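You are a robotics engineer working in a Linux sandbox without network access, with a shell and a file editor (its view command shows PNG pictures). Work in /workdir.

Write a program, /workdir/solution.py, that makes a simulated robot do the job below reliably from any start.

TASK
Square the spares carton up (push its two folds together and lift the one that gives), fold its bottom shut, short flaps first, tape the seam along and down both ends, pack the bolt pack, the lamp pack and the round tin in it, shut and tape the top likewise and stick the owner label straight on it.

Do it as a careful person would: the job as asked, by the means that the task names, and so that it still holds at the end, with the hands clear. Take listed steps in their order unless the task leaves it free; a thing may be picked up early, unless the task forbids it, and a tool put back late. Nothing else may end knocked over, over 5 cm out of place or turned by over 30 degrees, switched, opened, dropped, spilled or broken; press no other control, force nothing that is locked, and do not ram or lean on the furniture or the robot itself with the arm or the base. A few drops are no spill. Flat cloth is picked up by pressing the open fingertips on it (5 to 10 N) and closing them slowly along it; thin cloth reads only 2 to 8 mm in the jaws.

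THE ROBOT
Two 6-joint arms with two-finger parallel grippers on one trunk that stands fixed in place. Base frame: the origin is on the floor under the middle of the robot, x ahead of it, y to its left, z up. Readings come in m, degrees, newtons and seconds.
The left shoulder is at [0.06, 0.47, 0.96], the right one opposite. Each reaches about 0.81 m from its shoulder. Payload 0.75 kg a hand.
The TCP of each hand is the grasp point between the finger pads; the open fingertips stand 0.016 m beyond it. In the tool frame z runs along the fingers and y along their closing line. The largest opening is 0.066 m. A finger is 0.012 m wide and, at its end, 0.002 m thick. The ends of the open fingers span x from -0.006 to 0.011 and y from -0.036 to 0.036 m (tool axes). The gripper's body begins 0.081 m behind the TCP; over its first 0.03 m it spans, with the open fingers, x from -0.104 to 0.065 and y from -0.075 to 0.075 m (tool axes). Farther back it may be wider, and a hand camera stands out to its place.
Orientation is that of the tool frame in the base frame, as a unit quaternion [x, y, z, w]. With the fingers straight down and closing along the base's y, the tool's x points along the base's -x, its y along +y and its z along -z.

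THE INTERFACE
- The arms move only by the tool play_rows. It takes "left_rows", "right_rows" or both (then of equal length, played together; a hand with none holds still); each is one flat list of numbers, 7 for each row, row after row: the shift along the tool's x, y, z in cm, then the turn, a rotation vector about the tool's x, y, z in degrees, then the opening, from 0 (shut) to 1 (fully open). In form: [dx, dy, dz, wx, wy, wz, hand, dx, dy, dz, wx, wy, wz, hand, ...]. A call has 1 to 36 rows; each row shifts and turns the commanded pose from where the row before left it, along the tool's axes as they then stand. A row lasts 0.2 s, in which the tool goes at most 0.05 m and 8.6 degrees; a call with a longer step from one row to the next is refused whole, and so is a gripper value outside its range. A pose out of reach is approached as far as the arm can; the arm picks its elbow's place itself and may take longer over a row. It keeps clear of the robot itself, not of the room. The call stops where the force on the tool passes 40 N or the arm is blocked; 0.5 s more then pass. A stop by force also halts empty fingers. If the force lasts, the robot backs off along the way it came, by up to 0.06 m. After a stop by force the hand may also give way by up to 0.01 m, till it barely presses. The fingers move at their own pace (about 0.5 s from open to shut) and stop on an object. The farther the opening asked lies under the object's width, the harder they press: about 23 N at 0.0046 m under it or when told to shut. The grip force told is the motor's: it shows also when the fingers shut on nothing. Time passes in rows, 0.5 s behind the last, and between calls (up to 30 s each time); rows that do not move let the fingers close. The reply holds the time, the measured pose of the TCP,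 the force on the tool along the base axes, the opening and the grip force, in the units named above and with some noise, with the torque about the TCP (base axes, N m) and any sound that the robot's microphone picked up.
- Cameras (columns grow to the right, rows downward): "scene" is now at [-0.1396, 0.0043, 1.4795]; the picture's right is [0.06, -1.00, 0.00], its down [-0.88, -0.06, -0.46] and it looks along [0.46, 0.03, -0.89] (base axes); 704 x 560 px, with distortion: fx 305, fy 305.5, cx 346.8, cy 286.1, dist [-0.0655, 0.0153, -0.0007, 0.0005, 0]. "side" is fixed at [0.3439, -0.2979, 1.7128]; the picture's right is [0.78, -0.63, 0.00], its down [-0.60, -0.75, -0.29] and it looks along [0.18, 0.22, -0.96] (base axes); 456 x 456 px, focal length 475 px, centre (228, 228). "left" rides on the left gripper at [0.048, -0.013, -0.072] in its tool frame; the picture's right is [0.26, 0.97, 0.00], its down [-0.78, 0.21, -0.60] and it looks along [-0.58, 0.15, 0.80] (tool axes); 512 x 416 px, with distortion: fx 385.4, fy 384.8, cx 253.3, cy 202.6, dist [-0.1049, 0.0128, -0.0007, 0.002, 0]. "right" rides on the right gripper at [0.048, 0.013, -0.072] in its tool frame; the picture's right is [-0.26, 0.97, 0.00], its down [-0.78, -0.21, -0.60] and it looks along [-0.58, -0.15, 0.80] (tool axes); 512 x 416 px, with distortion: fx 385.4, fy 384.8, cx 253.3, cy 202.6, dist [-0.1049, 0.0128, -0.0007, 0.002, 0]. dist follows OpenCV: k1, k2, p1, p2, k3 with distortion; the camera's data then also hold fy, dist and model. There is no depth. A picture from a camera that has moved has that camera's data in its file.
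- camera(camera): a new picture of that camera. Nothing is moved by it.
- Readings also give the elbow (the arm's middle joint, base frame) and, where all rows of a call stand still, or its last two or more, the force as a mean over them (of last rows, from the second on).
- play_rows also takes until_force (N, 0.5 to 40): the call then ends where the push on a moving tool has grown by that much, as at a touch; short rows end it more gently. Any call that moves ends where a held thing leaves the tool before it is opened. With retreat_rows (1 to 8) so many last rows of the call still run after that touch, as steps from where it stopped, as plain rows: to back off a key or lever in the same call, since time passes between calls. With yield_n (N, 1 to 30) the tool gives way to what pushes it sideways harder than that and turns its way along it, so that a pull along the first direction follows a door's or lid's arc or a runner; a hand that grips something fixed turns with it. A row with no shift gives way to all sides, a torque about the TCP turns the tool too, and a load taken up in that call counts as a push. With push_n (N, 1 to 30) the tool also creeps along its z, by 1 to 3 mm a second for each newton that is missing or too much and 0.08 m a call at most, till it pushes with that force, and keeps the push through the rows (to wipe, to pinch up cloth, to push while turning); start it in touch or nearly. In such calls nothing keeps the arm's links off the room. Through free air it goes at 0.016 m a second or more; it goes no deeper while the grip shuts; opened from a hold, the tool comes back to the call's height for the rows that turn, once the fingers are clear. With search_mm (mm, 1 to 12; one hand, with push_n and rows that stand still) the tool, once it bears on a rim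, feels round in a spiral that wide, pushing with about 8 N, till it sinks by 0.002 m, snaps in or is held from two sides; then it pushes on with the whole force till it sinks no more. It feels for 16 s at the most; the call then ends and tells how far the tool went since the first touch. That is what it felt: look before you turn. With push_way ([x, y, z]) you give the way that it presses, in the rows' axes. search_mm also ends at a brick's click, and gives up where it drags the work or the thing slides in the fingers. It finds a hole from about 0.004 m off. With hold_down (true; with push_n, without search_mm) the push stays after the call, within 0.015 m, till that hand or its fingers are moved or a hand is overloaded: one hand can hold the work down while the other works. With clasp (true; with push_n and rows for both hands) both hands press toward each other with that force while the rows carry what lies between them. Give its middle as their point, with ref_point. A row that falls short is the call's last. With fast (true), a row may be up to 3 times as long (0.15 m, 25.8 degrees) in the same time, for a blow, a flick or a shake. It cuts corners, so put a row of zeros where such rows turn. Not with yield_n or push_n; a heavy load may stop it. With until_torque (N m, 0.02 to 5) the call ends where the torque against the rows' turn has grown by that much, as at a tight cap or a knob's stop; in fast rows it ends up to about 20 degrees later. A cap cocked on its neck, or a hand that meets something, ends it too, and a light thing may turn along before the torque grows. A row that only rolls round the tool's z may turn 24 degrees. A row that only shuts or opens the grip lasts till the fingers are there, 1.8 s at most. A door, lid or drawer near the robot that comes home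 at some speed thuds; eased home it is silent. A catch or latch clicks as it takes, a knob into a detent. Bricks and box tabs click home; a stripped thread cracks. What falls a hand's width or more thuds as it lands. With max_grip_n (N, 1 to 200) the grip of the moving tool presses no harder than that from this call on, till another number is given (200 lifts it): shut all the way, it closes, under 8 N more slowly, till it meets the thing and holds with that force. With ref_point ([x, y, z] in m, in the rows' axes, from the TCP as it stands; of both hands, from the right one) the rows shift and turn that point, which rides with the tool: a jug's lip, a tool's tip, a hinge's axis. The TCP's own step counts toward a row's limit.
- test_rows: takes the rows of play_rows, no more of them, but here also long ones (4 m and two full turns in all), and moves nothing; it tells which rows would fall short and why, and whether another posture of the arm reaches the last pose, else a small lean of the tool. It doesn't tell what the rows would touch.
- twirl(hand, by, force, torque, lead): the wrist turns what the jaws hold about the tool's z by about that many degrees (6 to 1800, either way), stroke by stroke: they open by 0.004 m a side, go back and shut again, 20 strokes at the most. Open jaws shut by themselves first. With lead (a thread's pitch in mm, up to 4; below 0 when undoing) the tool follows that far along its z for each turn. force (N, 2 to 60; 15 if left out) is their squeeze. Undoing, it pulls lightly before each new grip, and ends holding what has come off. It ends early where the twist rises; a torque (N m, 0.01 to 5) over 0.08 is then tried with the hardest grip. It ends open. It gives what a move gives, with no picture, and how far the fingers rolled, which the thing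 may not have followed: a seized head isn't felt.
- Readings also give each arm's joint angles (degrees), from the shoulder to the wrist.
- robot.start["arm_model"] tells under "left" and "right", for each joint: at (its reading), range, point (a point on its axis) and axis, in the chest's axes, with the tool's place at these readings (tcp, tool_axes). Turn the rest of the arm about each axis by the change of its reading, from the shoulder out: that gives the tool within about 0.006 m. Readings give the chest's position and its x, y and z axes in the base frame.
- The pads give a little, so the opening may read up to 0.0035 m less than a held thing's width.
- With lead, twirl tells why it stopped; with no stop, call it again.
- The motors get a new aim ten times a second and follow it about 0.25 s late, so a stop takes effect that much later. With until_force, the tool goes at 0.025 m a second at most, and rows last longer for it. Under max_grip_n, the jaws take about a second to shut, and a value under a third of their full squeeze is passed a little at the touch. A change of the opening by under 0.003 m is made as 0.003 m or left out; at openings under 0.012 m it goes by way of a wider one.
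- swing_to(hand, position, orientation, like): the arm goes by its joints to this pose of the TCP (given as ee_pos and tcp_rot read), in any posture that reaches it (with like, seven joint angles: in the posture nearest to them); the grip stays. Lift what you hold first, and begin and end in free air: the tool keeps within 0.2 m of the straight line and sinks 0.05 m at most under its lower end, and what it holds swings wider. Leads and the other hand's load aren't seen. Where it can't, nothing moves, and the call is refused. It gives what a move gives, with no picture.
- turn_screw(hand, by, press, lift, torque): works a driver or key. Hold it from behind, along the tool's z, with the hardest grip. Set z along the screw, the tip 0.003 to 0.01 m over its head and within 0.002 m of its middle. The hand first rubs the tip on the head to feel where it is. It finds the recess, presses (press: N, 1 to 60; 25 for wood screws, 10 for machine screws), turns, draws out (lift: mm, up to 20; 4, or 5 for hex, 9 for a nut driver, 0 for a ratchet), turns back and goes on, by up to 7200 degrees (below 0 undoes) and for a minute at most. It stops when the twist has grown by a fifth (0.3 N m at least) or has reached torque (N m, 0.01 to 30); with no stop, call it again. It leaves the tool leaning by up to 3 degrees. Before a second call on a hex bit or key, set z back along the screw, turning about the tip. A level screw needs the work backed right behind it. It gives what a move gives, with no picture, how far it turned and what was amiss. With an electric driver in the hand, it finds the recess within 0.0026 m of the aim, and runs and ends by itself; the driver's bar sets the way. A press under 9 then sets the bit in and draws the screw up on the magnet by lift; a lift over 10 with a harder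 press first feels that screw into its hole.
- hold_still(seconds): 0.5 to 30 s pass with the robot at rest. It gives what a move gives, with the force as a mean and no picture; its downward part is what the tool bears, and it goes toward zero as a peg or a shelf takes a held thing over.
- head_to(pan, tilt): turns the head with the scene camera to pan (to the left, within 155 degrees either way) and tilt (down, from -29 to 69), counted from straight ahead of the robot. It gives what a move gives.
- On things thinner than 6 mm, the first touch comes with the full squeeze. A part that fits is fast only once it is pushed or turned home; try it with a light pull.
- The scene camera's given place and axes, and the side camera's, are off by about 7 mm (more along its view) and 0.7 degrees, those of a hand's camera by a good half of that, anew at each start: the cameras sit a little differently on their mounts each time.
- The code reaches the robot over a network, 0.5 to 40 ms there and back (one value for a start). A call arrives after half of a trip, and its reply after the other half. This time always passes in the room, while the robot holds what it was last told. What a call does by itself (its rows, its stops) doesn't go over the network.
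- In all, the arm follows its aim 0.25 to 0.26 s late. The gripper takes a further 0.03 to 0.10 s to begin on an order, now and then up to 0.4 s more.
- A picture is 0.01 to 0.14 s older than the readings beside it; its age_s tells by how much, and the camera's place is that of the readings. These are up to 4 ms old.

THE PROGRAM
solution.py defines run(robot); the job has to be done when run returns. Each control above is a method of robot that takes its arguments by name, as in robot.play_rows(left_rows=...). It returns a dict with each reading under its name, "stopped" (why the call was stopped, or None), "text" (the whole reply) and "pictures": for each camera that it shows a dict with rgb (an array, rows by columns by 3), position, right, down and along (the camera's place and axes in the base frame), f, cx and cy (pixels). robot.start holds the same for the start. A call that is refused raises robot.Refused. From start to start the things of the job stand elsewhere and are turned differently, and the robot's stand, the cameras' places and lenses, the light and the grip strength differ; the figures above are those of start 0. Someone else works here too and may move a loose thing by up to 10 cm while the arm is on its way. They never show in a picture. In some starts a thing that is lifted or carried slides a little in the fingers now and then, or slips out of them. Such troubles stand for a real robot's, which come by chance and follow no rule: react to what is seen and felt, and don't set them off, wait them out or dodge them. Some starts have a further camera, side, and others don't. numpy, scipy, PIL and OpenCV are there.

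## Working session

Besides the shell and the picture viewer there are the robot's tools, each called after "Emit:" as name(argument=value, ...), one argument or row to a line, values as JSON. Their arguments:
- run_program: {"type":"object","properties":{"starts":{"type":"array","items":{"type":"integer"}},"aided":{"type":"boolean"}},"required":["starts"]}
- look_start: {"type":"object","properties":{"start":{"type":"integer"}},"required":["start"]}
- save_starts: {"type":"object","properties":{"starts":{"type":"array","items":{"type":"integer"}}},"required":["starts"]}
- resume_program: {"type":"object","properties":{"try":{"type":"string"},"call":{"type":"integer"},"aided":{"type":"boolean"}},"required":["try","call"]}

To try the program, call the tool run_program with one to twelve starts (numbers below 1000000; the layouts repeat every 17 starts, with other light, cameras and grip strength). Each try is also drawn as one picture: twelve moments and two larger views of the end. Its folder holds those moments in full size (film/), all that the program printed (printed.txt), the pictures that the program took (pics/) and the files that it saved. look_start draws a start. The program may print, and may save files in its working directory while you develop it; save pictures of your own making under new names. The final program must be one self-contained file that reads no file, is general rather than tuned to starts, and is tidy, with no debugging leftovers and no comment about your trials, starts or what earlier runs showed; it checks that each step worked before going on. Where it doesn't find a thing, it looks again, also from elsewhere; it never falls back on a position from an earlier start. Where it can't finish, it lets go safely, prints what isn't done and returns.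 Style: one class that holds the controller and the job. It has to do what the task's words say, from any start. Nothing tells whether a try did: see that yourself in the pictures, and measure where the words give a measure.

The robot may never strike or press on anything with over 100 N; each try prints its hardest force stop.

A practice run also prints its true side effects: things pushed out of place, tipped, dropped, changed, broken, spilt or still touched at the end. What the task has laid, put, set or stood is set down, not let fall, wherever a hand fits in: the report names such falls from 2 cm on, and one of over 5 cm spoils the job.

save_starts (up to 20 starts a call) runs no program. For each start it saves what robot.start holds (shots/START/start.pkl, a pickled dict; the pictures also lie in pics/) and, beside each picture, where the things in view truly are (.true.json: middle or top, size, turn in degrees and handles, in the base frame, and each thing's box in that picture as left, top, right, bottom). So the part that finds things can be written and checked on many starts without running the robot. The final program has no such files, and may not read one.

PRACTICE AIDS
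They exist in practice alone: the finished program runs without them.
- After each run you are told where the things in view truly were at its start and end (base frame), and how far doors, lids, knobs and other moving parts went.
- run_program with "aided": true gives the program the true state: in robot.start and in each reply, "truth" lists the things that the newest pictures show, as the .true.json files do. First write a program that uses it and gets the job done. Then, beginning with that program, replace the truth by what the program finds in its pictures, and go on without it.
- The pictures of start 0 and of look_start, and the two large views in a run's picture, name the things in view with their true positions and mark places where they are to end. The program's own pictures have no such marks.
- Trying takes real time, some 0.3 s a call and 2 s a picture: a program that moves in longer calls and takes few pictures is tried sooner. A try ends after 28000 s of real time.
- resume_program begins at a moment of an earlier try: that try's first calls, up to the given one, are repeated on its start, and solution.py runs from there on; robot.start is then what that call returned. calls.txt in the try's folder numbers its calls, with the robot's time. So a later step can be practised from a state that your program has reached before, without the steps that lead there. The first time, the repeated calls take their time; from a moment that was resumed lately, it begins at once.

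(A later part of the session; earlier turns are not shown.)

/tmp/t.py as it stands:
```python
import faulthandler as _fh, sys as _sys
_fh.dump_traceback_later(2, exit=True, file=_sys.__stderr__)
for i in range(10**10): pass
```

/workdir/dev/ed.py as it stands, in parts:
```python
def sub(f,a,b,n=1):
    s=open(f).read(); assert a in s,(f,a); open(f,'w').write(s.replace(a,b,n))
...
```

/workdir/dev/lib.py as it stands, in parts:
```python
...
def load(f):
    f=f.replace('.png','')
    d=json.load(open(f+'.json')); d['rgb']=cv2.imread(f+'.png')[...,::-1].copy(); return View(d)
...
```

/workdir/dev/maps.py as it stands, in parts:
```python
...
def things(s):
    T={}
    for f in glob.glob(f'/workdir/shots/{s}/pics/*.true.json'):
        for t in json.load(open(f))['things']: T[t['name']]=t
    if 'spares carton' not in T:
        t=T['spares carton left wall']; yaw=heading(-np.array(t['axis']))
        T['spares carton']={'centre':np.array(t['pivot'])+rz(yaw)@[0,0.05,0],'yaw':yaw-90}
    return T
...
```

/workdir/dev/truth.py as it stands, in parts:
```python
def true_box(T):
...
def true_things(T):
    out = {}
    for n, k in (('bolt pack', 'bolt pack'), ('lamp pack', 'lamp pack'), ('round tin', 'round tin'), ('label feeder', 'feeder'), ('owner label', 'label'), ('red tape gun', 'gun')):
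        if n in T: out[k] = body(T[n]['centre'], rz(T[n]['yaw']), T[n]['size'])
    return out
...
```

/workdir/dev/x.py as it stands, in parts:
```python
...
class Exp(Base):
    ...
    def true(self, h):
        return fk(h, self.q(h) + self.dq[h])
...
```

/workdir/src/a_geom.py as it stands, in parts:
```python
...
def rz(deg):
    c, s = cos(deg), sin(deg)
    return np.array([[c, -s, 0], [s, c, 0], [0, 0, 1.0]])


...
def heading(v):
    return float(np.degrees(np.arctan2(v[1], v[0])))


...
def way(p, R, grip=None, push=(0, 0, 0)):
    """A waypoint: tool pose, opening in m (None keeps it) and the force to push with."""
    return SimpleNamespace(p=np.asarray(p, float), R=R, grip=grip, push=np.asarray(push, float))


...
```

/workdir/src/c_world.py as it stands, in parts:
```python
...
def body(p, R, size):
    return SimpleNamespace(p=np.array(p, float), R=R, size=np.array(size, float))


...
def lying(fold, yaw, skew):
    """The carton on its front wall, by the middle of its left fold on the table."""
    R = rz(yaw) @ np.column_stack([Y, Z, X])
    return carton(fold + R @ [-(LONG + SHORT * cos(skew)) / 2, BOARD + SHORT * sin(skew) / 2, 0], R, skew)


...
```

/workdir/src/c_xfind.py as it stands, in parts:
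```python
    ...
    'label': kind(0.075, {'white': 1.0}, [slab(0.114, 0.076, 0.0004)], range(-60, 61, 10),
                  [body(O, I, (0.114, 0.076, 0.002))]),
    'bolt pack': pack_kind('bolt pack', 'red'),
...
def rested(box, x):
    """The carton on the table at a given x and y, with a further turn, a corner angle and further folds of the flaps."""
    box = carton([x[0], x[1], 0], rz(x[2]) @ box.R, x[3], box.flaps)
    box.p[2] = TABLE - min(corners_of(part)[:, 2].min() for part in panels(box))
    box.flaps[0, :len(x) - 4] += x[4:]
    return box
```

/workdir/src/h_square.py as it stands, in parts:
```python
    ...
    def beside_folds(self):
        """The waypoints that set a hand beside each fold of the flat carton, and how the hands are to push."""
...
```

```bash
cd /workdir; cat src/j_tape.py src/k_pack.py src/l_label.py src/m_job.py; cat dev/w.py dev/dev.py dev/dog.py mk
```

```text
    # ----------------------------------------------------------------- taping

    def gun_ways(self, grips):
        """The waypoints that reach the lying gun and raise it head down, and which of the grips they use."""
        gun, options = self.things['gun'], []
        for (k, grip), swivel in itertools.product(enumerate(grips), range(0, -23, -2)):
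            G = rz(swivel) @ gun.R
            hold = way(gun.p + gun.R @ grip.p, G @ grip.R, 0.05)
            ways = [moved(hold, 0.08 * Z), hold]
            for pitch, swing in ((12, 5), (24, 15), (36, 30), (48, 48)):
                spot = hold.p - G[:, 0] * max(0, hold.p[0] - 0.47) * pitch / 48
                spot[2] = TABLE - 0.004 - ((GUN_SKIN - grip.p) @ ry(pitch)[2]).min()
                ways.append(way(spot, rz(-swing) @ G @ ry(pitch) @ grip.R, 0.0))
            ways.append(way(ways[-1].p + 0.06 * Z, rz(-75) @ G @ ry(70) @ grip.R, 0.0))
            options.append((1e-4 * abs(swivel) + 1e-3 * k, ways, (ways, grip)))
        return self.choose('right', options, self.around('gun'))

    def carry_gun(self, grip):
        """Notes how the hand sits on the gun, in the gun's axes."""
        arm, self.gun_grip = self.arm['right'], grip
        arm.load = (GUN_MASS, (GUN_BALANCE - grip.p) @ grip.R)
        arm.held, arm.nose = (GUN_SKIN - grip.p) @ grip.R, (ROLLER - grip.p) @ grip.R

    def take_gun(self):
        grips = [way(GUN_GRIP, ry(-tilt) @ frame(-Z, -Y)) for tilt in (0, 6, 12, 20)]
        for _ in range(4):
            ways, grip = self.approach('right', 'gun', lambda: self.gun_ways(grips))
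            self.locate_carton(self.look('scene'))
            self.move(right=ways[:2], speed=0.08)
            self.jaws(right=0.0)
            self.note('gripped')
            if 0.015 < self.width('right') < 0.028:
                self.carry_gun(grip)
                if not self.move(right=ways[2:], speed=0.08) and self.width('right') > 0.015:
                    return
            self.release('right')
            self.find('gun', hands=('right',))
        raise RuntimeError('the tape gun cannot be taken')

    def see_gun_in_hand(self):
        """Looks how the gun has settled in the jaws."""
        (p, R), grip, view = self.pose('right'), self.gun_grip, self.look('scene')

        def gripped(x):
            return way(x[:3], ry(-x[3]) @ frame(-Z, -Y))

        def model(x):
            return [p + (part - x[:3]) @ gripped(x).R @ R.T for part in KINDS['gun'].parts]

        sight = (view, coloured(view, KINDS['gun'].colours), view.free)
        x, quality = max((fit_outline([sight], model, [*grip.p, heading(grip.R[::2, 0]) + more], (0.008, 0.001, 0.004, 8))
                          for more in (5, 15, -5)), key=lambda fit: fit[1])
        self.note(f'  gun in hand {(x * [1000, 1000, 1000, 1]).round(1)} q {quality:.2f}', None)
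        if quality > 0.4:
            self.carry_gun(gripped(x))
        self.note('in hand')

    def put_gun_back(self):
        ways, _ = self.gun_ways([self.gun_grip])
        self.travel(but=('gun',), right=ways[:1:-1])
        self.move(right=ways[-2:1:-1] + [moved(ways[1], 0, 0.0)], speed=0.08)
        self.unload('right')
        self.jaws(right=0.05)
        self.move(right=ways[0])

    def roller_at(self, along, height, lean, push=(0, 0)):
        """The waypoint that sets the gun's roller over the seam, its handle leant the way of the run."""
        run = self.box.R[:, 0]
        G = frame(np.cross(Z, run), x=-Z * cos(lean) - run * sin(lean))
        spot = self.box.p + along * run + (HIGH / 2 + BOARD / 2 + height) * Z
        return way(spot + G @ (self.gun_grip.p - ROLLER), G @ self.gun_grip.R, None, push[0] * run + push[1] * Z)

    def roll(self, *stops, speed=0.04):
        """Takes the roller through stops given as for roller_at, and tells whether tape was heard to come off."""
        self.move(speed=speed, spin=22, right=[self.roller_at(*stop) for stop in stops])
        self.note(f'{np.round(stops[-1][:3], 3)}')
        return 'rip' in self.sounds

    def start_tape(self):
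        """Lays the tape up the far end and onto the top, clear of the step where the long flaps end."""
        r, far = ROLLER_RADIUS, -LONG / 2 - BOARD - ROLLER_RADIUS
        beside = [(far - 0.025, 0.04, 12), (far - 0.015, -0.058, 10)]
        self.travel(but=('gun',), right=[self.roller_at(*stop) for stop in
                                         (*beside, (far, r, -12), (-far, r, 15), (-far, -0.06, 55))])
        self.see_gun_in_hand()
        self.roll(*beside, speed=0.1)
        self.settle('right')
        self.roll((far, -0.058, 10, (4, 0)), (far, -0.014, 15, (4, 0)), (far, -0.002, 12, (2, 0)))
        self.roll((far + 0.006, r + 0.01, 4, (0, 1)), (far + 0.027, r + 0.008, -10), (far + 0.032, r, -12, (0.5, -6)))
        self.roll((-0.035, r, -12, (0.5, -7)))

    def end_tape(self):
        """Lays the tape on to the near end and down it, and cuts it with the blade."""
        r, near = ROLLER_RADIUS, LONG / 2 + BOARD + ROLLER_RADIUS
        self.roll((near - 0.042, r, 6, (0.5, -7)), (near - 0.02, r, 15, (0, -4)), speed=0.05)
        self.roll((near, r, 35), (near + 0.007, 0.002, 55), (near + 0.007, -0.009, 55))
        for height, force in ((-0.01, 4), (-0.007, 4.5), (-0.012, 6), (-0.006, 6)):
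            if self.roll((near, height, 55, (-force, 0))):
                break
        self.roll((near, -0.016, 55, (-5, 0)), (near, -0.053, 52, (-5, 0)), speed=0.03)
        for lean in (45, 40, 35, 30):
            self.roll((near + 4e-4 * max(0, 42 - lean), -0.057, lean, (-4, 0)))
            if 'snap' in self.sounds:
                break
        self.roll((near + 0.04, -0.057, 33), (near + 0.05, 0.04, 20), speed=0.08)

    def tape_seam(self):
        """Rolls the tape up the far end, along the seam and down the near end, and cuts it there."""
        self.start_tape()
        w = flap(self.box, 3, -42)
        rest = self.flap_push(3, 90, frame(w.along * sin(-20) - w.reach * cos(-20), y=w.face), 0.0, 0.03, 0.02)
        self.move(speed=0.08, left=[self.shifted('left', 0.015 * Z), moved(rest, 0.015 * Z), rest,
                                    way(rest.p, rest.R, push=-12 * Z)])
        self.end_tape()

    def tape_gaps(self):
        """Looks at the seam and both ends, and names those that the tape does not cover."""
        def spot(along, across, down):
            return self.box.p + self.box.R @ [along, across, (HIGH + BOARD) / 2 - down]

        def end(sign):
            return [spot(sign * (LONG / 2 + BOARD), 0, down) for down in np.linspace(0.012, 0.034, 8)]

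        scene, top = self.look('scene'), [spot(along, 0, 0) for along in np.linspace(-0.11, 0.11, 30)]
        far = self.inspect('right', end(-1)[4], [spot(-0.21, across, -0.1) for across in (0.12, 0.16, 0.08)])
        shares = {'the seam': showing(scene, 'orange', top), 'the near end': showing(scene, 'orange', end(1)),
                  'the far end': showing(far, 'orange', end(-1))}
        self.note(f'  tape {shares}', None)
        return [part for part, share in shares.items() if share < 0.7]

    def tape(self):
        """Tapes the flaps that the left hand holds shut, and puts the gun back."""
        self.take_gun()
        self.tape_seam()
        self.move(left=self.shifted('left', [0, 0.03, 0.05]))
        self.put_gun_back()
        self.travel(left=None)
        self.find_carton()
        gaps = self.tape_gaps()

    # ------------------------------------------------ turning over and packing

    def clasp(self, box, k, spot, tilt, force, off=0.0, twist=0.0):
        """The waypoint of an open hand with its fingertips on long wall k and its camera toward the wall's middle."""
        w = wall(box, k)
        toward = -np.sign(spot[2]) * box.R @ ry(twist) @ Z
        R = frame(toward * sin(tilt) - w.out * cos(tilt), x=toward)
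        off += BOARD / 2 - min(x * R[:, 0] @ w.out for x in (-0.002, 0.009))
        return tip_way(w.p + box.R @ spot + off * w.out, R, JAW, -force * w.out + 0.06 * force * Z)

    def rolled(self, roll, lift):
        """The carton, shut at one end, rolled so far from standing on its flaps and so high over the table."""
        box = carton(np.zeros(3), rz(175) @ ry(-roll), 90, [[90] * 4, [0] * 4])
        corners = np.vstack([corners_of(part) for part in panels(box)])
        box.p = np.array([self.depth - 0.01, -0.05, 0]) - (corners.min(0) + corners.max(0)) / 2
        box.p[2] = TABLE + lift - corners[:, 2].min()
        return box

    def turn_over(self, force=8.0):
        """Clasps the carton between the fingertips and rolls it onto its end, and then onto its bottom."""
        first, second = np.array([0.03, 0, 0.01]), np.array([0.03, 0, -0.033])
        box, side, done = self.box, self.rolled(90, -0.002), self.rolled(180, -0.002)
        steps = [[(box, first, 16, 0, 0.02)], [(box, first, 10, 0), (box, first, 10, force)],
                 [(carton(box.p + 0.02 * Z, box.R), first, 10, force)]
                 + [(self.rolled(roll, 0.02), first, 10 - roll / 9, force) for roll in range(0, 91, 15)],
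                 [(side, first, 0, force), (side, first, 0, 0), (side, first, 0, 0, 0.015)],
                 [(side, first, 0, 0, 0.015, 90), (side, second, 0, 0, 0.015)],
                 [(side, second, 0, 0), (side, second, 0, force)],
                 [(self.rolled(roll, 0.02), second, roll / 8 - 11.25, force) for roll in range(90, 181, 15)],
                 [(done, second, 11, force), (done, second, 11, 0), (done, second, 20, 0, 0.012)],
                 [(self.rolled(180, 0.06), second, 35, 0, 0.03)]]
        ways = [{hand: [self.clasp(stage, k, *rest) for stage, *rest in step] for hand, k in zip(HANDS, (3, 1))}
                for step in steps]
        self.travel(**{hand: [w for step in ways for w in step[hand]] for hand in HANDS})
        self.settle(*HANDS, within=0.003)
        for step, speed in zip(ways[1:], (0.03, 0.08, 0.04, 0.1, 0.03, 0.08, 0.04, 0.1)):
            self.move(speed=speed, spin=400 * speed, **step)
            self.note('roll')
        self.box = carton(done.p + 0.002 * Z, done.R @ ry(180), 90, done.flaps[::-1])
        self.find_carton()

    def taking(self, hand, name, grip):
        """The waypoints that reach one of the goods on the table and lift it."""
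        thing, options = self.things[name], []
        for turn in range(0, 360, 15 if name == 'round tin' else 180):
            Q = thing.R @ rz(turn)
            hold = way(thing.p + Q @ grip.p, Q @ grip.R, JAW)
            ways = [moved(hold, 0.06 * Z), hold, moved(hold, 0.08 * Z)]
            options.append((0.002 * (1 + Q[0, 0]), ways, [ways]))
        return self.choose(hand, options, [FURNITURE[1], *self.around(name)])

    def pack(self, name):
        """Takes a thing gently by its sides and sets it down in the carton, the hand leant so that it fits in."""
        self.find(name)
        size, lowered, set_down = GOODS[name]
        hand, tin = HANDS[int(self.things[name].p[1] < 0)], name == 'round tin'
        grip = tip_way([0.0 if tin else 0.04 - size[0] / 2, 0, size[2] / 2 - 0.014],
                       ry(33) @ frame(-Z, x=-X) if tin else ry(27) @ frame(-Z, x=X))
        ways, = self.approach(hand, name, lambda: self.taking(hand, name, grip))
        self.move(speed=0.06, **{hand: ways[:2]})
        self.jaws(10, **{hand: 0.0})
        self.note('gripped')
        arm = self.arm[hand]
        arm.held, arm.load = (skin(slab(*size)) - grip.p) @ grip.R, (0.05, O)
        del self.things[name]
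        self.move(speed=0.08, **{hand: moved(ways[2], 0, 0.0)})
        self.note('lifted', ['scene'])
        Q = self.box.R @ rz(0 if tin else 90)

        def inside(along, height):
            spot = self.box.p + self.box.R @ [along, 0 if tin else -0.035, height + size[2] - 0.014 - (LOW - BOARD) / 2]
            return tip_way(spot, Q @ grip.R)

        ways = [inside(0.0, 0.2), inside(lowered, 0.13), inside(lowered, 0.007), inside(set_down, 0.004), inside(set_down, -0.001)]
        self.travel(**{hand: ways})
        self.settle(hand)
        self.move(speed=0.08, **{hand: ways[1:3]})
        self.note('down', ['scene'])
        self.move(speed=0.03, **{hand: ways[3:]})
        self.note('set', [hand])
        self.unload(hand)
        self.jaws(200, **{hand: size[1] + 0.006})
        self.move(speed=0.1, **{hand: [inside(set_down, 0.03), inside(lowered, 0.05), ways[1]]})
        self.note('out', [hand])
        self.move(speed=0.1, **{hand: ways[0]})
        self.travel(**{hand: None})
        self.find_carton()

    def pack_all(self):
        self.turn_carton(0.415, 0.005, 90)
        self.let_go(*HANDS)
        self.travel(left=None, right=None)
        self.find_carton()
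        for name in GOODS:
            self.pack(name)

    # ------------------------------------------------------------- labelling

    def on_label(self, along, across, height):
        """A spot by its place from the middle of where the label belongs: lengthwise, beside the seam."""
        return self.box.p + self.box.R @ [along, 0.042 + across, (HIGH + BOARD) / 2 + height]

    def laying(self, side):
        """The waypoints that bring the hanging label's free end onto the carton and lower the rest about it."""
        return [way(self.on_label(0.1125 * cos(slope) - 0.057, 0, 0.1125 * sin(slope) + lift),
                    self.box.R @ rz(180) @ ry(tilt) @ frame(X, y=side * Z), 0.0)
                for slope, tilt, lift in ((37, 25, 0.03), (37, 25, 0), (28, 24, 0), (19, 24, 0), (10, 24, 0))]

    def peeling(self):
        """The waypoints that pinch the label where it stands out from the feeder and peel it off; which way round."""
        label, options = self.things['label'], []
        for side in (1, -1):
            R = label.R @ ry(25) @ frame(X, y=side * Z)
            hold = tip_way(label.p + label.R @ [-0.041, 0, -0.002], R, 0.03)
            ways = [moved(hold, -0.035 * R[:, 2] - 0.008 * Z), hold, moved(hold, label.R @ [-0.03, 0, 0.075], 0.0),
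                    moved(hold, label.R @ [-0.03, 0, 0.13], 0.0)]
            options.append((0.0, ways + self.laying(side), (ways + self.laying(side), side)))
        return self.choose('left', options, [*FURNITURE, *self.around('label', 'feeder', 'carton')])

    def take_label(self):
        ways, side = self.approach('left', 'label', self.peeling, 'scene')
        self.move(left=ways[:2], speed=0.05)
        self.jaws(left=0.0)
        self.move(left=ways[2:4], speed=0.05)
        del self.things['label']
        return side

    def dab(self, along, across, height=0.0, force=0.0):
        """The waypoint of the right hand's two fingertips on the label."""
        R = self.box.R @ rx(-24) @ frame(-Z, x=Y)
        return tip_way(self.on_label(along, across, height) - 0.009 * R[:, 0], R, 0.03, -force * Z)

    def stick_label(self, side):
        ways = self.laying(side)
        self.move(left=ways[0], speed=0.12)
        self.settle('left')
        self.note('above', ['scene'])
        self.move(left=ways[1], speed=0.03)
        self.note('touch')
        self.move(left=ways[2:], speed=0.03)
        self.note('laid')
        self.travel(right=[self.dab(-0.03, 0, 0.03)])
        self.move(right=[self.dab(-0.03, 0), self.dab(-0.03, 0, force=10)], speed=0.04)
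        self.note('pressed')
        self.move(left=self.shifted('left', 0, 0.012))
        self.note('open')
        self.move(left=[self.shifted('left', self.box.R @ by) for by in ([0.03, 0, 0], [0.05, 0, 0.03])], speed=0.03)
        self.note('off')
        self.travel(left=None)
        self.move(speed=0.06, right=[self.dab(-0.03, 0, 0.008)] + [
            self.dab(along, across, height, force)
            for across, along in itertools.product((0, 0.022, -0.022), (-0.03, -0.015, 0.015, 0.032))
            for height, force in ((0.008, 0), (0, 6), (0, 12), (0, 12), (0, 12), (0.008, 0), (0.008, 0))])
        self.move(right=self.shifted('right', 0.05 * Z))

    # ---------------------------------------------------------------- the job

    def steps(self):
        self.survey()
        self.take_stock()
        self.square_up()
        self.stand_up()
        self.true_up()
        self.shut()
        self.tape()
        self.turn_over()
        self.pack_all()
        self.shut()
        self.tape()
        self.travel(left=None, right=None)
        self.find('label')
        self.stick_label(self.take_label())
        self.travel(left=None, right=None)
WATCH = ['round tin', 'lamp pack', 'bolt pack', 'owner label']
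def main(b):
    b.steps()
    b.see('end', ['scene'])
QUIET = True

import pickle, time, traceback
np.set_printoptions(precision=4, suppress=True, linewidth=200)
DOWN = frame(-Z, Y)
class Spy:
    def __init__(self, robot, n=0):
        self.r, self.n, self.start, self.Refused = robot, n, robot.start, robot.Refused
        self.truth = robot.start.get('truth', [])
    def __getattr__(self, name):
        f = getattr(self.r, name)
        def g(**k):
            r = f(**k)
            self.n += 1
            self.truth = r.get('truth', self.truth)
            extra = [l for l in r['text'].split('\n') if l and not l.startswith(('t:', 'left_', 'right_', 'left joints', 'right joints', 'chest', 'head', 'taken', 'stops so far'))]
            if extra: print(f'   #{self.n}', ' / '.join(extra).replace(' (the readings are from after the stop); the commanded pose is now the measured one', '')[:200])
            return r
        return g

class Dev(Packer):
    def __init__(self, robot, resume=None, call=0):
        Packer.__init__(self, Spy(robot, call))
        self.states = {}
        if resume:
            import glob
            S = pickle.load(open(glob.glob(f'/workdir/runs/{resume}*/states.pkl')[0], 'rb'))
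            k = max(n for n in S if n <= call)
            self.__dict__.update(pickle.loads(S[k]))
            self.states = {n: v for n, v in S.items() if n <= k}
            for a in self.arm.values(): a.__dict__.setdefault('held', np.zeros((0, 3))); a.__dict__.setdefault('nose', np.zeros(3))
    def keep(self):
        self.states[self.robot.n] = pickle.dumps({k: v for k, v in self.__dict__.items() if k not in ('robot', 'reply', 'states') and not k.startswith('_') and not callable(v)})
    def play(self, paths, **o):
        r = Packer.play(self, paths, **o)
        self.keep()
        return r
    def move(self, speed=0.15, spin=35.0, options=None, **goals):
        try:
            return Packer.move(self, speed, spin, options, **goals)
        except RuntimeError:
            for h, g in goals.items():
                print('   from', h, self.arm[h].q.round())
                for w in (g if isinstance(g, list) else [g])[:14]:
                    q = self.solve(h, w.p, w.R); print('   ', w.p, None if q is None else q.round())
            raise
    def look(self, camera):
        v = Packer.look(self, camera)
        v.truth, v.n = self.T(), self.robot.n
        v.tools = {h: self.pose(h) for h in HANDS}
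        self._views = getattr(self, '_views', []) + [v]
        return v
    def T(self):
        return {t['name'].replace('spares carton', '').strip(): t for t in self.robot.truth}
    def see(self, tag, cams=(), hands=HANDS):
        for c in cams: self.robot.camera(camera=c) if c == 'side' else self.look(c)
        T = self.T()
        s = f"#{self.robot.n} {tag}"
        for h in hands:
            p, R = self.pose(h)
            s += f" {h[0].upper()}{(p*1000).round().astype(int)}e{((p-self.aim(h)[0])*1000).round().astype(int)}F{np.round(self.force(h)).astype(int)}w{self.width(h)*1000:.0f}"
        c = true_box(T)
        if c: s += ' | ' + show(c)
        s += ' ' + ' '.join(''.join(w[0] for w in n.split()[:2]) + f"{t['now']:.0f}" for n, t in sorted(T.items()) if 'flap' in n and abs(t['now']) > 1.5)
        for n in WATCH:
            if n in T and np.abs(np.subtract(T[n]['centre'], LAST.get(n, 0))).max() > .002:
                LAST[n] = T[n]['centre']; s += f" {n[:4]}{(np.array(T[n]['centre'])*1000).round().astype(int)}y{T[n]['yaw']:.0f}"
        print(' '.join(s.split()).replace('[ ', '['), flush=True)
        self.keep()
        return T

def run(robot):
    b = Dev(robot, *RESUME)
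    try:
        main(b)
    except Exception:
        print(''.join(traceback.format_exc().splitlines(True)[-12:]))
    pickle.dump(b.states, open('states.pkl', 'wb'))
    b.keep(); pickle.dump(b.states, open('states.pkl', 'wb'))
    pickle.dump(getattr(b, '_views', []), open('views.pkl', 'wb'))
    if QUIET: print('\n' * 3000)
RESUME = ()
WATCH = ()
LAST = {}
QUIET = False
def peek(b, hand, eye, target, tag='v'):
    best = None
    for a in range(0, 360, 20):
        w = looking(hand, np.array(eye, float), target, rz(a) @ X + 0.01 * Z)
        q = b.solve(hand, w.p, w.R)
        if margin(q) > 3:
            low = min(p[:, 2].min() for p in b.arm_parts(hand, q, JAW))
            s = min(low, 0.80) - 0.0001 * np.abs(q - b.arm[hand].q).sum()
            if low > 0.785 and (best is None or s > best[0]): best = (s, q)
    if best is None: print('no view', eye); return
    b.swing(**{hand: (best[1], None)}); b.see(tag, [hand], hands=[hand])
def _note(self, tag, cams=()): print(tag) if cams is None else self.see(tag, cams)
Dev.note = _note
FAKE = False
def sync(b, tag='sync'):
    T = b.see(tag, ['scene', 'side'] if 'side' in b.robot.start['pictures'] or SIDECAM else ['scene'], [])
    if not FAKE and true_box(T):
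        b.box = true_box(T)
        if b.box.R[2, 2] > 0.99: b.box.R = rz(heading(b.box.R[:, 0]))
SIDECAM = True
def _follow(self, hand, ways):
    r = Packer.follow(self, hand, ways)
    if r is None and VERBOSE:
        print('  no:', ' | '.join(f"{np.linalg.norm(w.p - HAND * w.R[:, 2] - SHOULDER[hand]):.3f}" + ('' if self.solve(hand, w.p, w.R) is None else str(self.solve(hand, w.p, w.R)[[1, 3, 4, 5]].round().astype(int).tolist())) for w in ways[:3] + ways[-2:]))
    return r
Dev.follow = _follow
VERBOSE = False
def true_grip(b):
    t = b.T().get('red tape gun')
    if not t: return b.gun_grip
    p, R = b.pose('right')
    c, h = (np.array(t['centre']) - p) @ R, (np.array(t['handles'][0]) - p) @ R
    x = unit((c - h) * [1, 0, 1]); G = np.column_stack([x, -Y, np.cross(x, -Y)])
    return way(-c @ G, G.T)
def gun(b, tag, cams=()):
    b.see(tag, cams)
    t = b.T().get('red tape gun')
    if not t: return
    p, R = b.pose('right'); G = R @ b.gun_grip.R.T
    c, h = np.array(t['centre']), np.array(t['handles'][0])
    u, v = G @ unit([0.0943, 0.017, 0]), unit(c - h)
    w = np.degrees(np.arcsin(np.cross(u, v))); G2 = turned(w) @ G
    r = (c + G2 @ ROLLER - b.box.p) @ b.box.R - (HIGH / 2 + BOARD / 2) * Z
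    print('    roller', (r * 1000).round().astype(int).tolist(), 'grip', ((p - c) @ G2 * 1000).round().astype(int).tolist(), 'pitch,twist', (w @ G)[1:].round(1).tolist(),
          'lean', round(np.degrees(np.arctan2(-G2[:, 0] @ b.box.R[:, 0], -G2[2, 0]))), 'M', (np.array(b.reply['right_moment']) @ G).round(2).tolist(), 'w', b.width('right'), b.reply.get('right_grasp_force'))
def _note(self, tag, cams=()):
    if cams is None: print(tag)
    elif self.arm['right'].load[0] == GUN_MASS: gun(self, tag, cams)
    else: self.see(tag, cams)
Dev.note = _note
def _gih(self):
    gun(self, 'in hand', ['right']); self.carry_gun(true_grip(self))
if not hasattr(Packer, 'see_gun_in_hand'): Dev.see_gun_in_hand = _gih
import faulthandler as _fh, sys as _sys, signal as _sig
_LIMIT = 2700
_fh.dump_traceback_later(_LIMIT + 60, exit=True, file=_sys.__stderr__)
def _late(*a):
    raise TimeoutError('watchdog')
_sig.signal(_sig.SIGALRM, _late); _sig.alarm(_LIMIT)
#!/bin/bash
cd /workdir; cat dev/dog.py src/[a-y]*.py dev/truth.py dev/dev.py "$@" > solution.py; python3 -m py_compile solution.py; grep -n "^ *while " solution.py; true
```

```bash
cd /workdir; cat dev/t.py; for s in 1 2 4 6; do echo == $s; grep -E "^#[0-9]+ (pushed|gave|55|square) " runs/066_start$s/printed.txt | cut -c1-200; done; cat dev/fake.py | head -120; cat dev/wf.py
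```

```text
import sys,re,glob
# t.py RUN [from-call [to-call]] : compact log; only what changed
a=sys.argv; lo=int(a[2]) if len(a)>2 else 0; hi=int(a[3]) if len(a)>3 else 9999
for d in sorted(glob.glob(f'/workdir/runs/{a[1]}*')):
    print('==',d[14:]); last={}; fl={}; n=0; out=[]
    L=[l.rstrip() for l in open(d+'/printed.txt') if l.strip()]
    top=max([int(m[1]) for l in L if (m:=re.match(r' *#(\d+)',l))]+[0]); l0=lo if lo>=0 else top+lo
    for l in L:
        m=re.match(r' *#(\d+)',l)
        if m: n=int(m[1])
        for k,p in (('L',r' L\[.*?\]w\d+'),('R',r' R\[.*?\]w\d+'),('C',r' \| C\[.*? s\d+')):
            m=re.search(p,l)
            if m:
                v=[int(x) for x in re.findall(r'-?\d+',re.sub(r'e\[.*?\]F\[.*?\]','',m[0]))]
                if (k in last and max(abs(x-y) for x,y in zip(v,last[k]))<=2) or (k!='C' and abs(abs(v[1])-471)<12 and abs(v[2]-1056)<12): l=l.replace(m[0],'')
                else: last[k]=v
        for m in re.finditer(r' ([lrfb][tb])(-?\d+)',l):
            if abs(fl.get(m[1],0)-int(m[2]))<=3: l=l.replace(m[0],'',1)
            else: fl[m[1]]=int(m[2])
        l=re.sub(r' M \[.*','',l).replace('pitch,twist ','').replace(', ',' ').replace(' by scene:','').replace('the force on the tool passed its limit at','force')
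        if l.startswith('chose'):
            if float(l.split()[3])>0.005: continue
        if re.match(r'#\d+ \w+$',l) or l.lstrip().startswith(('~','^','File','main(b','b.steps')): continue
        if l0<=n<=hi: out.append(' '.join(l.split()))
    print('\n'.join(out))
== 1
#39 pushed L[410 142 741]e[-18 -36 5]F[-3 2 2]w0 R[417 -203 761]e[-7 48 21]F[-2 -1 -1]w46 | C[445 -52 727] h92 r-0 t90 s2
#40 gave L[410 142 741]e[-18 -37 6]F[-1 0 -1]w0 R[418 -200 789]e[-6 48 26]F[0 -2 -5]w46 | C[445 -52 727] h92 r-0 t90 s2
#53 pushed L[426 162 733]e[-2 2 -3]F[-7 26 6]w0 R[439 -265 741]e[-1 3 1]F[-5 -26 1]w46 | C[445 -51 727] h92 r0 t90 s2
#54 gave L[426 161 733]e[-2 1 -3]F[-6 23 4]w0 R[442 -263 768]e[2 4 5]F[0 -23 -4]w46 | C[447 -50 739] h93 r0 t90 s11
#55 55 L[425 160 733]e[-3 -2 -3]F[2 2 1]w0 R[439 -198 875]e[1 1 4]F[-7 -9 1]w46 | C[448 -17 793] h94 r0 t90 s55
#57 square L[431 65 768]e[-2 -2 1]F[5 -4 -8]w0 R[431 -195 906]e[-2 4 5]F[-7 -6 3]w46 | C[455 -64 829] h95 r9 t91 s100
== 2
#42 pushed L[465 145 743]e[-23 -45 7]F[-2 3 2]w0 R[473 -178 757]e[-19 62 17]F[-1 -1 -2]w46 | C[495 -35 727] h90 r-0 t90 s2
#43 gave L[465 144 743]e[-23 -46 8]F[0 0 0]w0 R[474 -175 788]e[-18 63 24]F[2 -1 -5]w46 | C[495 -35 727] h90 r-0 t90 s2
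#56 pushed L[455 140 732]e[-33 -51 -1]F[-1 2 1]w0 R[464 -175 747]e[-28 65 7]F[-2 -2 -1]w46 | C[498 -25 727] h86 r-0 t90 s2
#57 gave L[455 139 733]e[-33 -52 -1]F[-2 2 0]w0 R[468 -171 777]e[-25 67 13]F[1 -1 -4]w46 | C[498 -25 727] h86 r-0 t90 s2
#70 pushed L[456 144 729]e[-41 -56 -6]F[-3 3 3]w0 R[448 -163 747]e[-25 66 7]F[-2 -1 -2]w46 | C[499 1 727] h86 r-0 t90 s2
#71 gave L[457 143 730]e[-40 -57 -5]F[-2 1 2]w0 R[451 -159 780]e[-22 68 17]F[2 1 -5]w46 | C[499 1 727] h86 r-0 t90 s2
== 4
#42 pushed L[489 161 736]e[1 1 0]F[-1 20 8]w0 R[454 -266 744]e[4 3 4]F[-6 -22 2]w46 | C[465 -56 728] h84 r-0 t90 s2
#43 gave L[489 161 736]e[1 1 0]F[1 20 8]w0 R[455 -263 768]e[5 3 4]F[0 -18 -4]w46 | C[467 -56 738] h85 r0 t90 s10
#44 55 L[489 161 736]e[1 -1 0]F[2 1 7]w0 R[461 -202 874]e[3 -3 3]F[-7 -8 2]w46 | C[470 -26 792] h84 r0 t90 s52
#46 square L[444 70 767]e[-1 1 0]F[7 -3 -7]w0 R[456 -200 910]e[3 -1 8]F[-5 -6 5]w46 | C[444 -73 828] h90 r9 t90 s96
== 6
#53 pushed L[340 180 738]e[4 -1 5]F[-7 22 11]w0 R[403 -244 743]e[1 1 3]F[-3 -24 2]w46 | C[388 -35 727] h99 r-0 t90 s2
#54 gave L[340 180 738]e[5 -1 5]F[-8 25 16]w0 R[404 -243 767]e[1 0 4]F[3 -20 -5]w46 | C[388 -35 739] h99 r-3 t90 s2
#55 55 L[333 167 739]e[-2 -16 6]F[0 -5 8]w0 R[389 -170 874]e[-3 6 4]F[-2 -2 -2]w46 | C[389 -38 727] h99 r0 t90 s2
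#57 square L[431 64 768]e[-2 -4 3]F[3 -5 -6]w0 R[431 -194 904]e[-2 5 3]F[-6 -5 0]w46 | C[414 -114 727] h82 r0 t90 s2 lamp[260 -349 740]y-93
#70 pushed L[452 97 735]e[2 -1 0]F[4 22 6]w0 R[396 -323 743]e[2 2 3]F[-7 -26 1]w46 | C[414 -114 727] h83 r0 t90 s2
#71 gave L[453 97 735]e[3 -1 0]F[0 21 6]w0 R[399 -320 767]e[4 3 4]F[-4 -21 -4]w46 | C[415 -112 738] h83 r-0 t90 s10
#72 55 L[450 98 735]e[1 -1 0]F[2 1 3]w0 R[405 -254 876]e[1 2 6]F[-4 -6 0]w46 | C[419 -79 793] h83 r-0 t90 s54
#74 square L[454 64 766]e[-3 -1 -1]F[6 -4 -7]w0 R[459 -196 909]e[2 3 8]F[-6 -6 3]w46 | C[445 -71 826] h90 r8 t90 s97
import sys, os, pickle, glob
os.makedirs('/tmp/fake', exist_ok=True); os.chdir('/tmp/fake')
exec(compile(open('/workdir/solution.py').read(), 'solution.py', 'exec'))
import linecache; linecache.cache['solution.py'] = (0, None, open('/workdir/solution.py').readlines(), 'solution.py')
class Fake:
    class Refused(Exception): pass
    def __init__(s):
        S = pickle.load(open(glob.glob(f'/workdir/runs/{RESUME[0]}*/states.pkl')[0], 'rb'))
        st = pickle.loads(S[max(n for n in S if n <= RESUME[1])])
        s.pics = pickle.load(open('/workdir/shots/0/start.pkl', 'rb'))['pictures']
        s.c = {h: list(st['arm'][h].command) + [st['arm'][h].grip, st['arm'][h].q] for h in HANDS}; s.t = 0
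        s.start = s.reply()
    def reply(s):
        r = dict(stopped=None, text='', pictures=s.pics, t=s.t)
        for h, c in s.c.items():
            q = ik(h, c[0], c[1], c[3])
            if q is not None: c[3] = q
            r.update({h + '_ee_pos': c[0], h + '_tcp_rot': Rotation.from_matrix(c[1]).as_quat(), h + '_gripper_width': max(c[2], 0.003), h + '_force': np.zeros(3), h + '_moment': np.zeros(3), h + '_joint angles': np.insert(c[3], 2, 0)})
        return r
    def play_rows(s, **k):
        for h, c in s.c.items():
            rows = np.reshape(k.get(h + '_rows', []), (-1, 7))
            for r in rows:
                c[:3] = c[0] + c[1] @ r[:3] / 100, c[1] @ turned(r[3:6]), r[6] * JAW
        s.t += 0.7 + 0.2 * max(len(k.get(h + '_rows', [])) for h in HANDS) / 7
        return s.reply()
    def camera(s, **k): return s.reply()
    head_to = hold_still = camera
if len(sys.argv) < 2 or sys.argv[1] == "q": Dev.see = lambda self, tag, *a, **k: print(self.robot.n, tag, end=', ') or {}
LEAST = []; PALM = {}
_play = Dev.play
def _p(self, paths, **o):
    keep = {h: (self.arm[h].q, self.arm[h].grip) for h in HANDS}; m = 1
    for k in range(max(map(len, paths.values()))):
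        for h, path in paths.items(): self.arm[h].q, self.arm[h].grip = path[min(k, len(path) - 1)][:2]
        m = min(m, self.room('left', self.arm['left'].q, self.arm['left'].grip, self.other_arm('left')), self.room('right', self.arm['right'].q, self.arm['right'].grip, self.other_arm('right')))
        for h in paths:
            p, R = self.placed(h, self.arm[h].q)
            for i, part in enumerate(panels(self.box) + list(FURNITURE) + self.around("carton") if self.box else []):
                g = min(gap(p + PALM_SKIN @ R.T, [part]), gap(self.links(h, self.arm[h].q), [part]) - 0.04)
                if g < 0.006: PALM[self.robot.n, h[0], i] = min(PALM.get((self.robot.n, h[0], i), 99), round(float(g) * 1000))
    for h in HANDS: self.arm[h].q, self.arm[h].grip = keep[h]
    if m < 0.015: LEAST.append((self.robot.n, round(float(m), 3)))
    return _play(self, paths, **o)
Dev.play = _p
FAKE = True; QUIET = False
f = Fake(); t = time.time(); run(f); print('\nrobot time', round(f.t), 'cpu', round(time.time() - t))
print('least room between the arms', LEAST, 'palm', PALM)
RESUME = ('011_start1', 32)
import sys, glob, json
def main(b):
    s = int(sys.argv[2]) if len(sys.argv) > 2 else 1
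    T = {}
    for f in glob.glob(f'/workdir/shots/{s}/pics/*.true.json'):
        for t in json.load(open(f))['things']: T[t['name'].replace('spares carton', '').strip()] = t
    tb, th = true_box(T), true_things(T)
    b.things = {k: way(v.p, v.R) for k, v in th.items()}
    b.things.setdefault('gun', way((tb.p[0] + .09, -.38, .749), I))
    b.things['label'].R = b.things['label'].R @ rz(90); b.things['feeder'] = b.things['label']
    b.things['leaflet'] = way((tb.p[0] + .31, 0, .8535), I)
    b.box = rested(lying(O, heading(tb.R[:, 2]), 2), [*tb.p[:2], 0, 2]); b.depth = float(np.clip(b.box.p[0] - 0.045, 0.42, 0.45))
    b.survey = b.take_stock = lambda: None
    look, lc = b.look, b.locate_carton
    b.locate = lambda *a: True
    b.locate_carton = lambda *a: True
    b.width = lambda h: max(Packer.width(b, h), 0.022 * (h == 'right' and any('take_gun' == f.name for f in traceback.extract_stack())))
    b.miss = lambda h: np.zeros(3)
    b.steps()
```

```bash
cd /workdir; python3 dev/t.py 066_start1 20 54 | cut -c1-220; python3 dev/t.py 066_start6 40 56 | cut -c1-220; sed -n 30,42p runs/066_start1/calls.txt | cut -c1-200
```

```text
== 066_start1
#32 seen roun[318 305 735]y-167 lamp[333 -320 740]y-93 bolt[424 384 737]y-80 owne[485 265 795]y-90
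leaflet [776.2 -44. -0.8] q 1.00
gun [ 516.2 -380.2 8.4] q 0.93
label [489.3 260.6 -0.8] q 1.00
bolt pack [429.5 380.7 -80.1] q 0.66
lamp pack [ 328.1 -324.5 88.2] q 0.56
round tin [323.6 302.6 -1.4] q 0.84
carton C[447 -40 727] h89 r0 t90 s2 q 0.92
#36 stopped in row 5 (left hand): force 60 N
#39 pushed L[410 142 741]e[-18 -36 5]F[-3 2 2]w0 R[417 -203 761]e[-7 48 21]F[-2 -1 -1]w46 | C[445 -52 727] h92 r-0 t90 s2
#40 gave R[418 -200 789]e[-6 48 26]F[0 -2 -5]w46
carton C[446 -57 727] h91 r0 t90 s3 q 0.94
#43 seen L[433 189 844]e[5 1 5]F[5 -4 -6]w0 R[428 -278 877]e[3 1 14]F[-1 0 -5]w46
carton C[446 -57 727] h92 r0 t90 s2 q 0.93
carton C[446 -57 727] h92 r0 t90 s2 q 0.93
#53 pushed L[426 162 733]e[-2 2 -3]F[-7 26 6]w0 R[439 -265 741]e[-1 3 1]F[-5 -26 1]w46
#54 gave R[442 -263 768]e[2 4 5]F[0 -23 -4]w46 | C[447 -50 739] h93 r0 t90 s11
== 066_start6
#53 pushed L[340 180 738]e[4 -1 5]F[-7 22 11]w0 R[403 -244 743]e[1 1 3]F[-3 -24 2]w46 | C[388 -35 727] h99 r-0 t90 s2
#54 gave R[404 -243 767]e[1 0 4]F[3 -20 -5]w46 | C[388 -35 739] h99 r-3 t90 s2
#55 55 L[333 167 739]e[-2 -16 6]F[0 -5 8]w0 R[389 -170 874]e[-3 6 4]F[-2 -2 -2]w46 | C[389 -38 727] h99 r0 t90 s2
30 30.6 s camera
31 32.2 s play_rows
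32 39.5 s camera
33 40.1 s camera
34 46.8 s play_rows
35 46.8 s camera
36 48.7 s play_rows
37 51.7 s play_rows
38 53.0 s play_rows
39 55.3 s play_rows
40 57.5 s play_rows
41 58.4 s play_rows
42 60.3 s play_rows
```

```bash
cd /workdir; cat dev/ed.py; python3 - <<'E'
exec(open('dev/ed.py').read())
sub('src/c_xfind.py',"[body(O, I, (0.114, 0.076, 0.002))]),","[body(-0.037 * Z, I, (0.114, 0.076, 0.076))]),")
E
cat > dev/rooms.py <<'E'
RESUME = ('011_start1', 32)
import sys, glob, json
def stage(b, s):
    T = {}
    for f in glob.glob(f'/workdir/shots/{s}/pics/*.true.json'):
        for t in json.load(open(f))['things']: T[t['name'].replace('spares carton', '').strip()] = t
    tb, th = true_box(T), true_things(T)
    b.things = {k: way(v.p, v.R) for k, v in th.items()}
    b.things.setdefault('gun', way((tb.p[0] + .09, -.38, .749), I))
    b.things['label'].R = b.things['label'].R @ rz(90); b.things['feeder'] = b.things['label']
    b.things['leaflet'] = way((tb.p[0] + .31, 0, .8535), I)
    b.box = rested(lying(O, heading(tb.R[:, 2]), 2), [*tb.p[:2], 0, 2]); b.depth = float(np.clip(b.box.p[0] - 0.045, 0.42, 0.45))
def main(b):
    for s in range(17):
        stage(b, s)
        print(s, b.box.p, round(heading(b.box.R[:, 2])), 'label', b.things['label'].p, end=' ')
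        g, f, (R, more, along), pr = b.beside_folds()
        print('     along', along, 'more', round(more), 'z', R[:, 2])
E
./mk dev/rooms.py; timeout 550 python3 dev/fake.py q | cut -c1-200
```

```text
def sub(f,a,b,n=1):
    s=open(f).read(); assert a in s,(f,a); open(f,'w').write(s.replace(a,b,n))
def between(f,a,b,new):
    s=open(f).read(); assert a in s,(f,a); i=s.index(a); assert not b or b in s[i:],(f,b); j=s.index(b,i) if b else len(s); open(f,'w').write(s[:i]+new+s[j:])
0 [ 0.4782 -0.0561  0.7265] 1 label [0.508 0.259 0.795] chose left room 0.0078 cost 0.0073
chose right room 0.0080 cost 0.0009
     along -0.022 more 27 z [ 0.604  -0.342  -0.7198]
1 [ 0.445  -0.035   0.7265] 0 label [0.485 0.265 0.795] chose left room 0.0007 cost 0.0027
chose right room 0.0080 cost 0.0000
     along -0.012 more 13 z [ 0.5622 -0.4848 -0.67  ]
2 [ 0.495  -0.035   0.7265] 0 label [0.535 0.265 0.795] chose left room 0.0035 cost 0.0047
chose right room 0.0080 cost 0.0009
     along -0.022 more 17 z [ 0.5622 -0.4848 -0.67  ]
3 [ 0.4949 -0.035   0.7265] 0 label [0.535 0.265 0.795] chose left room -0.0057 cost 0.0043
chose right room 0.0080 cost 0.0009
     along -0.022 more 9 z [ 0.29   -0.5299 -0.7969]
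4 [ 0.4631 -0.0573  0.7265] -6 label [0.61  0.249 0.795] chose left room 0.0146 cost 0.0033
chose right room 0.0065 cost 0.0024
     along 0.0 more 20 z [ 0.1561 -0.4384 -0.8851]
5 [ 0.495  -0.035   0.7265] 0 label [0.535 0.265 0.795] chose left room 0.0040 cost 0.0042
chose right room 0.0080 cost 0.0009
     along -0.022 more 14 z [ 0.5451 -0.5299 -0.6496]
6 [ 0.3869 -0.0347  0.7265] 9 label [0.472 0.293 0.795] chose left room 0.0149 cost 0.0027
chose right room 0.0080 cost 0.0000
     along -0.012 more 9 z [ 0.424  -0.5299 -0.7344]
7 [ 0.4242 -0.049   0.7265] -3 label [0.445 0.269 0.795] chose left room -0.0082 cost 0.0037
chose right room 0.0080 cost 0.0009
     along -0.022 more 13 z [ 0.5622 -0.4848 -0.67  ]
8 [ 0.3991 -0.089   0.7265] -4 label [0.485 0.27  0.795] chose left room 0.0135 cost 0.0037
chose right room 0.0080 cost 0.0000
     along 0.012 more 17 z [ 0.5622 -0.4848 -0.67  ]
9 [ 0.4949 -0.035   0.7265] 0 label [0.535 0.265 0.795] chose left room -0.0050 cost 0.0043
chose right room 0.0080 cost 0.0009
     along -0.022 more 9 z [ 0.29   -0.5299 -0.7969]
10 [ 0.4215 -0.0253  0.7265] 7 label [0.609 0.27  0.795] chose left room 0.0150 cost 0.0015
chose right room 0.0080 cost 0.0000
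     along 0.0 more 14 z [ 0.5622 -0.4848 -0.67  ]
11 [ 0.4778 -0.0925  0.7265] 11 label [0.508 0.265 0.795] chose left room 0.0150 cost 0.0021
chose right room 0.0008 cost 0.0018
     along 0.0 more 20 z [ 0.5451 -0.5299 -0.6496]
12 [ 0.4547 -0.0395  0.7265] -3 label [0.544 0.26  0.795] chose left room 0.0150 cost 0.0027
chose right room -0.0071 cost 0.0021
     along -0.012 more 14 z [ 0.5622 -0.4848 -0.67  ]
13 [ 0.3889 -0.0059  0.7265] -1 label [0.508 0.264 0.795] chose left room 0.0150 cost 0.0033
chose right room 0.0080 cost 0.0000
     along 0.0 more 20 z [ 0.1561 -0.4384 -0.8851]
14 [ 0.4949 -0.035   0.7265] 0 label [0.535 0.265 0.795] chose left room -0.0023 cost 0.0051
chose right room 0.0080 cost 0.0009
     along -0.022 more 15 z [ 0.424  -0.5299 -0.7344]
15 [ 0.4948 -0.035   0.7265] 0 label [0.535 0.265 0.795] chose left room -0.0012 cost 0.0051
chose right room 0.0080 cost 0.0009
     along -0.022 more 15 z [ 0.424  -0.5299 -0.7344]
16 [ 0.495  -0.035   0.7265] 0 label [0.535 0.265 0.795] chose left room -0.0058 cost 0.0027
chose right room 0.0080 cost 0.0000
     along -0.012 more 9 z [ 0.424  -0.5299 -0.7344]

robot time 0 cpu 17
least room between the arms [] palm {}
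```

```bash
cd /workdir; cp -r src src_066; grep -hE "^#[0-9]+ (folded|astride|held) " runs/06[3-6]*/printed.txt | sed -E 's/\| C.* s[0-9]+//; s/[LR]\[[^]]*\]//g' | cut -c1-150 | tail -50; ls dev; cat dev/lib2.py
```

```text
#88 folded e[4 2 2]F[-8 8 3]w56 e[4 -1 1]F[-7 -7 3]w57  lb122 rb123
#108 held e[0 0 4]F[1 0 -4]w40 e[-1 2 3]F[4 3 10]w26  lb93 rb91
#113 folded e[1 2 -4]F[5 -1 18]w66 e[-2 1 2]F[0 0 10]w27  bb90 fb5 ft5 lb93 rb92
#116 folded e[2 3 -4]F[1 2 17]w66 e[-2 -2 -4]F[-1 -2 14]w66  bb90 bt2 fb90 lb93 rb90
#119 astride e[1 2 -3]F[-2 4 30]w55 e[-2 -1 -5]F[1 -3 15]w66  bb90 bt2 fb90 lb93 rb90
#245 folded e[27 4 28]F[-7 10 22]w56 e[6 0 0]F[-6 -8 4]w56  bb90 bt-9 fb90 lb90 lt126 rb90 rt94
#75 folded e[7 2 2]F[-5 7 4]w56 e[5 -2 1]F[-5 -6 3]w56  bb-2 lb127 rb127
#91 held e[-1 0 0]F[0 0 -4]w40 e[1 3 7]F[4 4 12]w26  bb-2 lb95 rb91
#96 folded e[0 1 -1]F[-7 10 17]w66 e[1 1 6]F[1 0 10]w27  bb90 fb4 ft4 lb95 rb91
#99 folded e[2 3 -1]F[-3 6 18]w66 e[0 0 -1]F[-2 -4 17]w66  bb90 bt3 fb90 lb95 rb90
#102 astride e[1 2 -1]F[-1 -1 28]w55 e[1 1 -1]F[-1 -1 16]w66  bb90 fb90 lb95 rb90
#226 folded e[5 2 -1]F[-6 7 4]w56 e[4 1 3]F[-5 -5 7]w56  bb90 fb90 lb90 lt126 rb90 rt126
#244 held e[0 -1 3]F[0 1 -4]w40 e[-3 1 7]F[0 -2 12]w26  bb90 fb90 lb90 lt91 rb90 rt97 roun[523 -87 743]y-159 lamp[488 -44 747]y66 bolt[442 -9 743]y-11
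#246 folded e[0 0 -1]F[3 2 17]w66 e[-2 1 7]F[-1 -2 10]w27  bb90 bt90 fb90 lb90 lt91 rb90 rt97
#251 folded e[7 6 -1]F[3 1 10]w66 e[0 0 0]F[5 3 1]w66  bb90 bt90 fb90 ft53 lb90 lt90 rb90 rt97 roun[532 -82 743]y-158 lamp[497 -39 747]y66 bolt[450 -5
#254 astride e[13 12 5]F[-9 20 31]w52 e[6 -10 0]F[4 -1 1]w66  bb90 bt79 fb90 ft84 lt90 rb90 rt97 roun[535 -88 743]y-153 lamp[495 -49 747]y72 bolt[446 
#103 folded e[4 3 5]F[-3 4 5]w55 e[3 -3 1]F[-4 -4 5]w56  lb125 rb127
#122 held e[-1 -6 3]F[1 0 -3]w40 e[-2 3 6]F[5 4 13]w26  lb97 rb91
#124 folded e[7 -4 35]F[2 2 38]w63 e[-1 -1 5]F[1 0 13]w26  bb55 bt-2 ft4 lb97 rb91
ba.py
ba2.py
ba3.py
ba4.py
base.py
cam.py
dev.py
dog.py
e1.py
e10.py
e11.py
e12.py
e13.py
e14.py
e15.py
e16.py
e17.py
e18.py
e19.py
e2.py
e20.py
e21.py
e22.py
e23.py
e24.py
e25.py
e26.py
e27.py
e28.py
e29.py
e3.py
e30.py
e31.py
e32.py
e33.py
e34.py
e35.py
e36.py
e4.py
e5.py
e6.py
e7.py
e8.py
e9.py
ed.py
fake.py
fg.py
fr.py
fr2.py
kin.py
lib.py
lib2.py
m.py
maps.py
p.sh
pick.py
rooms.py
t.py
t.sh
truth.py
verbose.py
w.py
wf.py
x.py
import json,glob,os,sys,pickle,time
for f in sorted(glob.glob('/workdir/src/[a-c]*.py')): exec(compile(open(f).read(),f,'exec'))
np.set_printoptions(precision=4, suppress=True, linewidth=200)
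def save(f,a): cv2.imwrite(f,a[...,::-1] if a.ndim==3 else a)
exec(open('/workdir/dev/truth.py').read())
EDGES12=[(i,j) for i in range(8) for j in range(i) if bin(i^j).count('1')==1]
def draw(v,bodies,col=(255,0,0),im=None,s=2,gain=1.3):
    if im is None: im=cv2.resize(np.clip(v.rgb*gain,0,255).astype(np.uint8),None,fx=s,fy=s,interpolation=cv2.INTER_CUBIC)
    for b in bodies:
        c=corners_of(b)
        for i,j in EDGES12:
            P=np.linspace(c[i],c[j],12); P=P[(P-v.p)@v.R[:,2]>.02]
            if len(P)>1: cv2.polylines(im,[(((project(v,P)+.5)*s-.5)*8).round().astype(np.int32)],False,col,1,cv2.LINE_AA,3)
    return im
def tile(ims,cols,f=1.0,out='/workdir/v/a.png'):
    H,W=max(i.shape[0] for i in ims),max(i.shape[1] for i in ims)
    A=np.zeros((-(-len(ims)//cols)*H,cols*W,3),np.uint8)
    for k,i in enumerate(ims): A[k//cols*H:k//cols*H+i.shape[0],k%cols*W:k%cols*W+i.shape[1]]=i if i.ndim==3 else i[...,None]
    save(out,cv2.resize(A,None,fx=f,fy=f,interpolation=cv2.INTER_AREA))
def views(r): return pickle.load(open(glob.glob(f'/workdir/runs/{r}*/views.pkl')[0],'rb'))
def state(r,n=9999):
    S=pickle.load(open(glob.glob(f'/workdir/runs/{r}*/states.pkl')[0],'rb')); return pickle.loads(S[max(k for k in S if k<=n)])
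def shot(s):
    P = pickle.load(open(f'/workdir/shots/{s}/start.pkl','rb'))['pictures']; T={}
    for f in glob.glob(f'/workdir/shots/{s}/pics/*.true.json'):
        for t in json.load(open(f))['things']: T[t['name'].replace('spares carton','').strip()]=t
    return {k:view_of(p) for k,p in P.items()}, T
```

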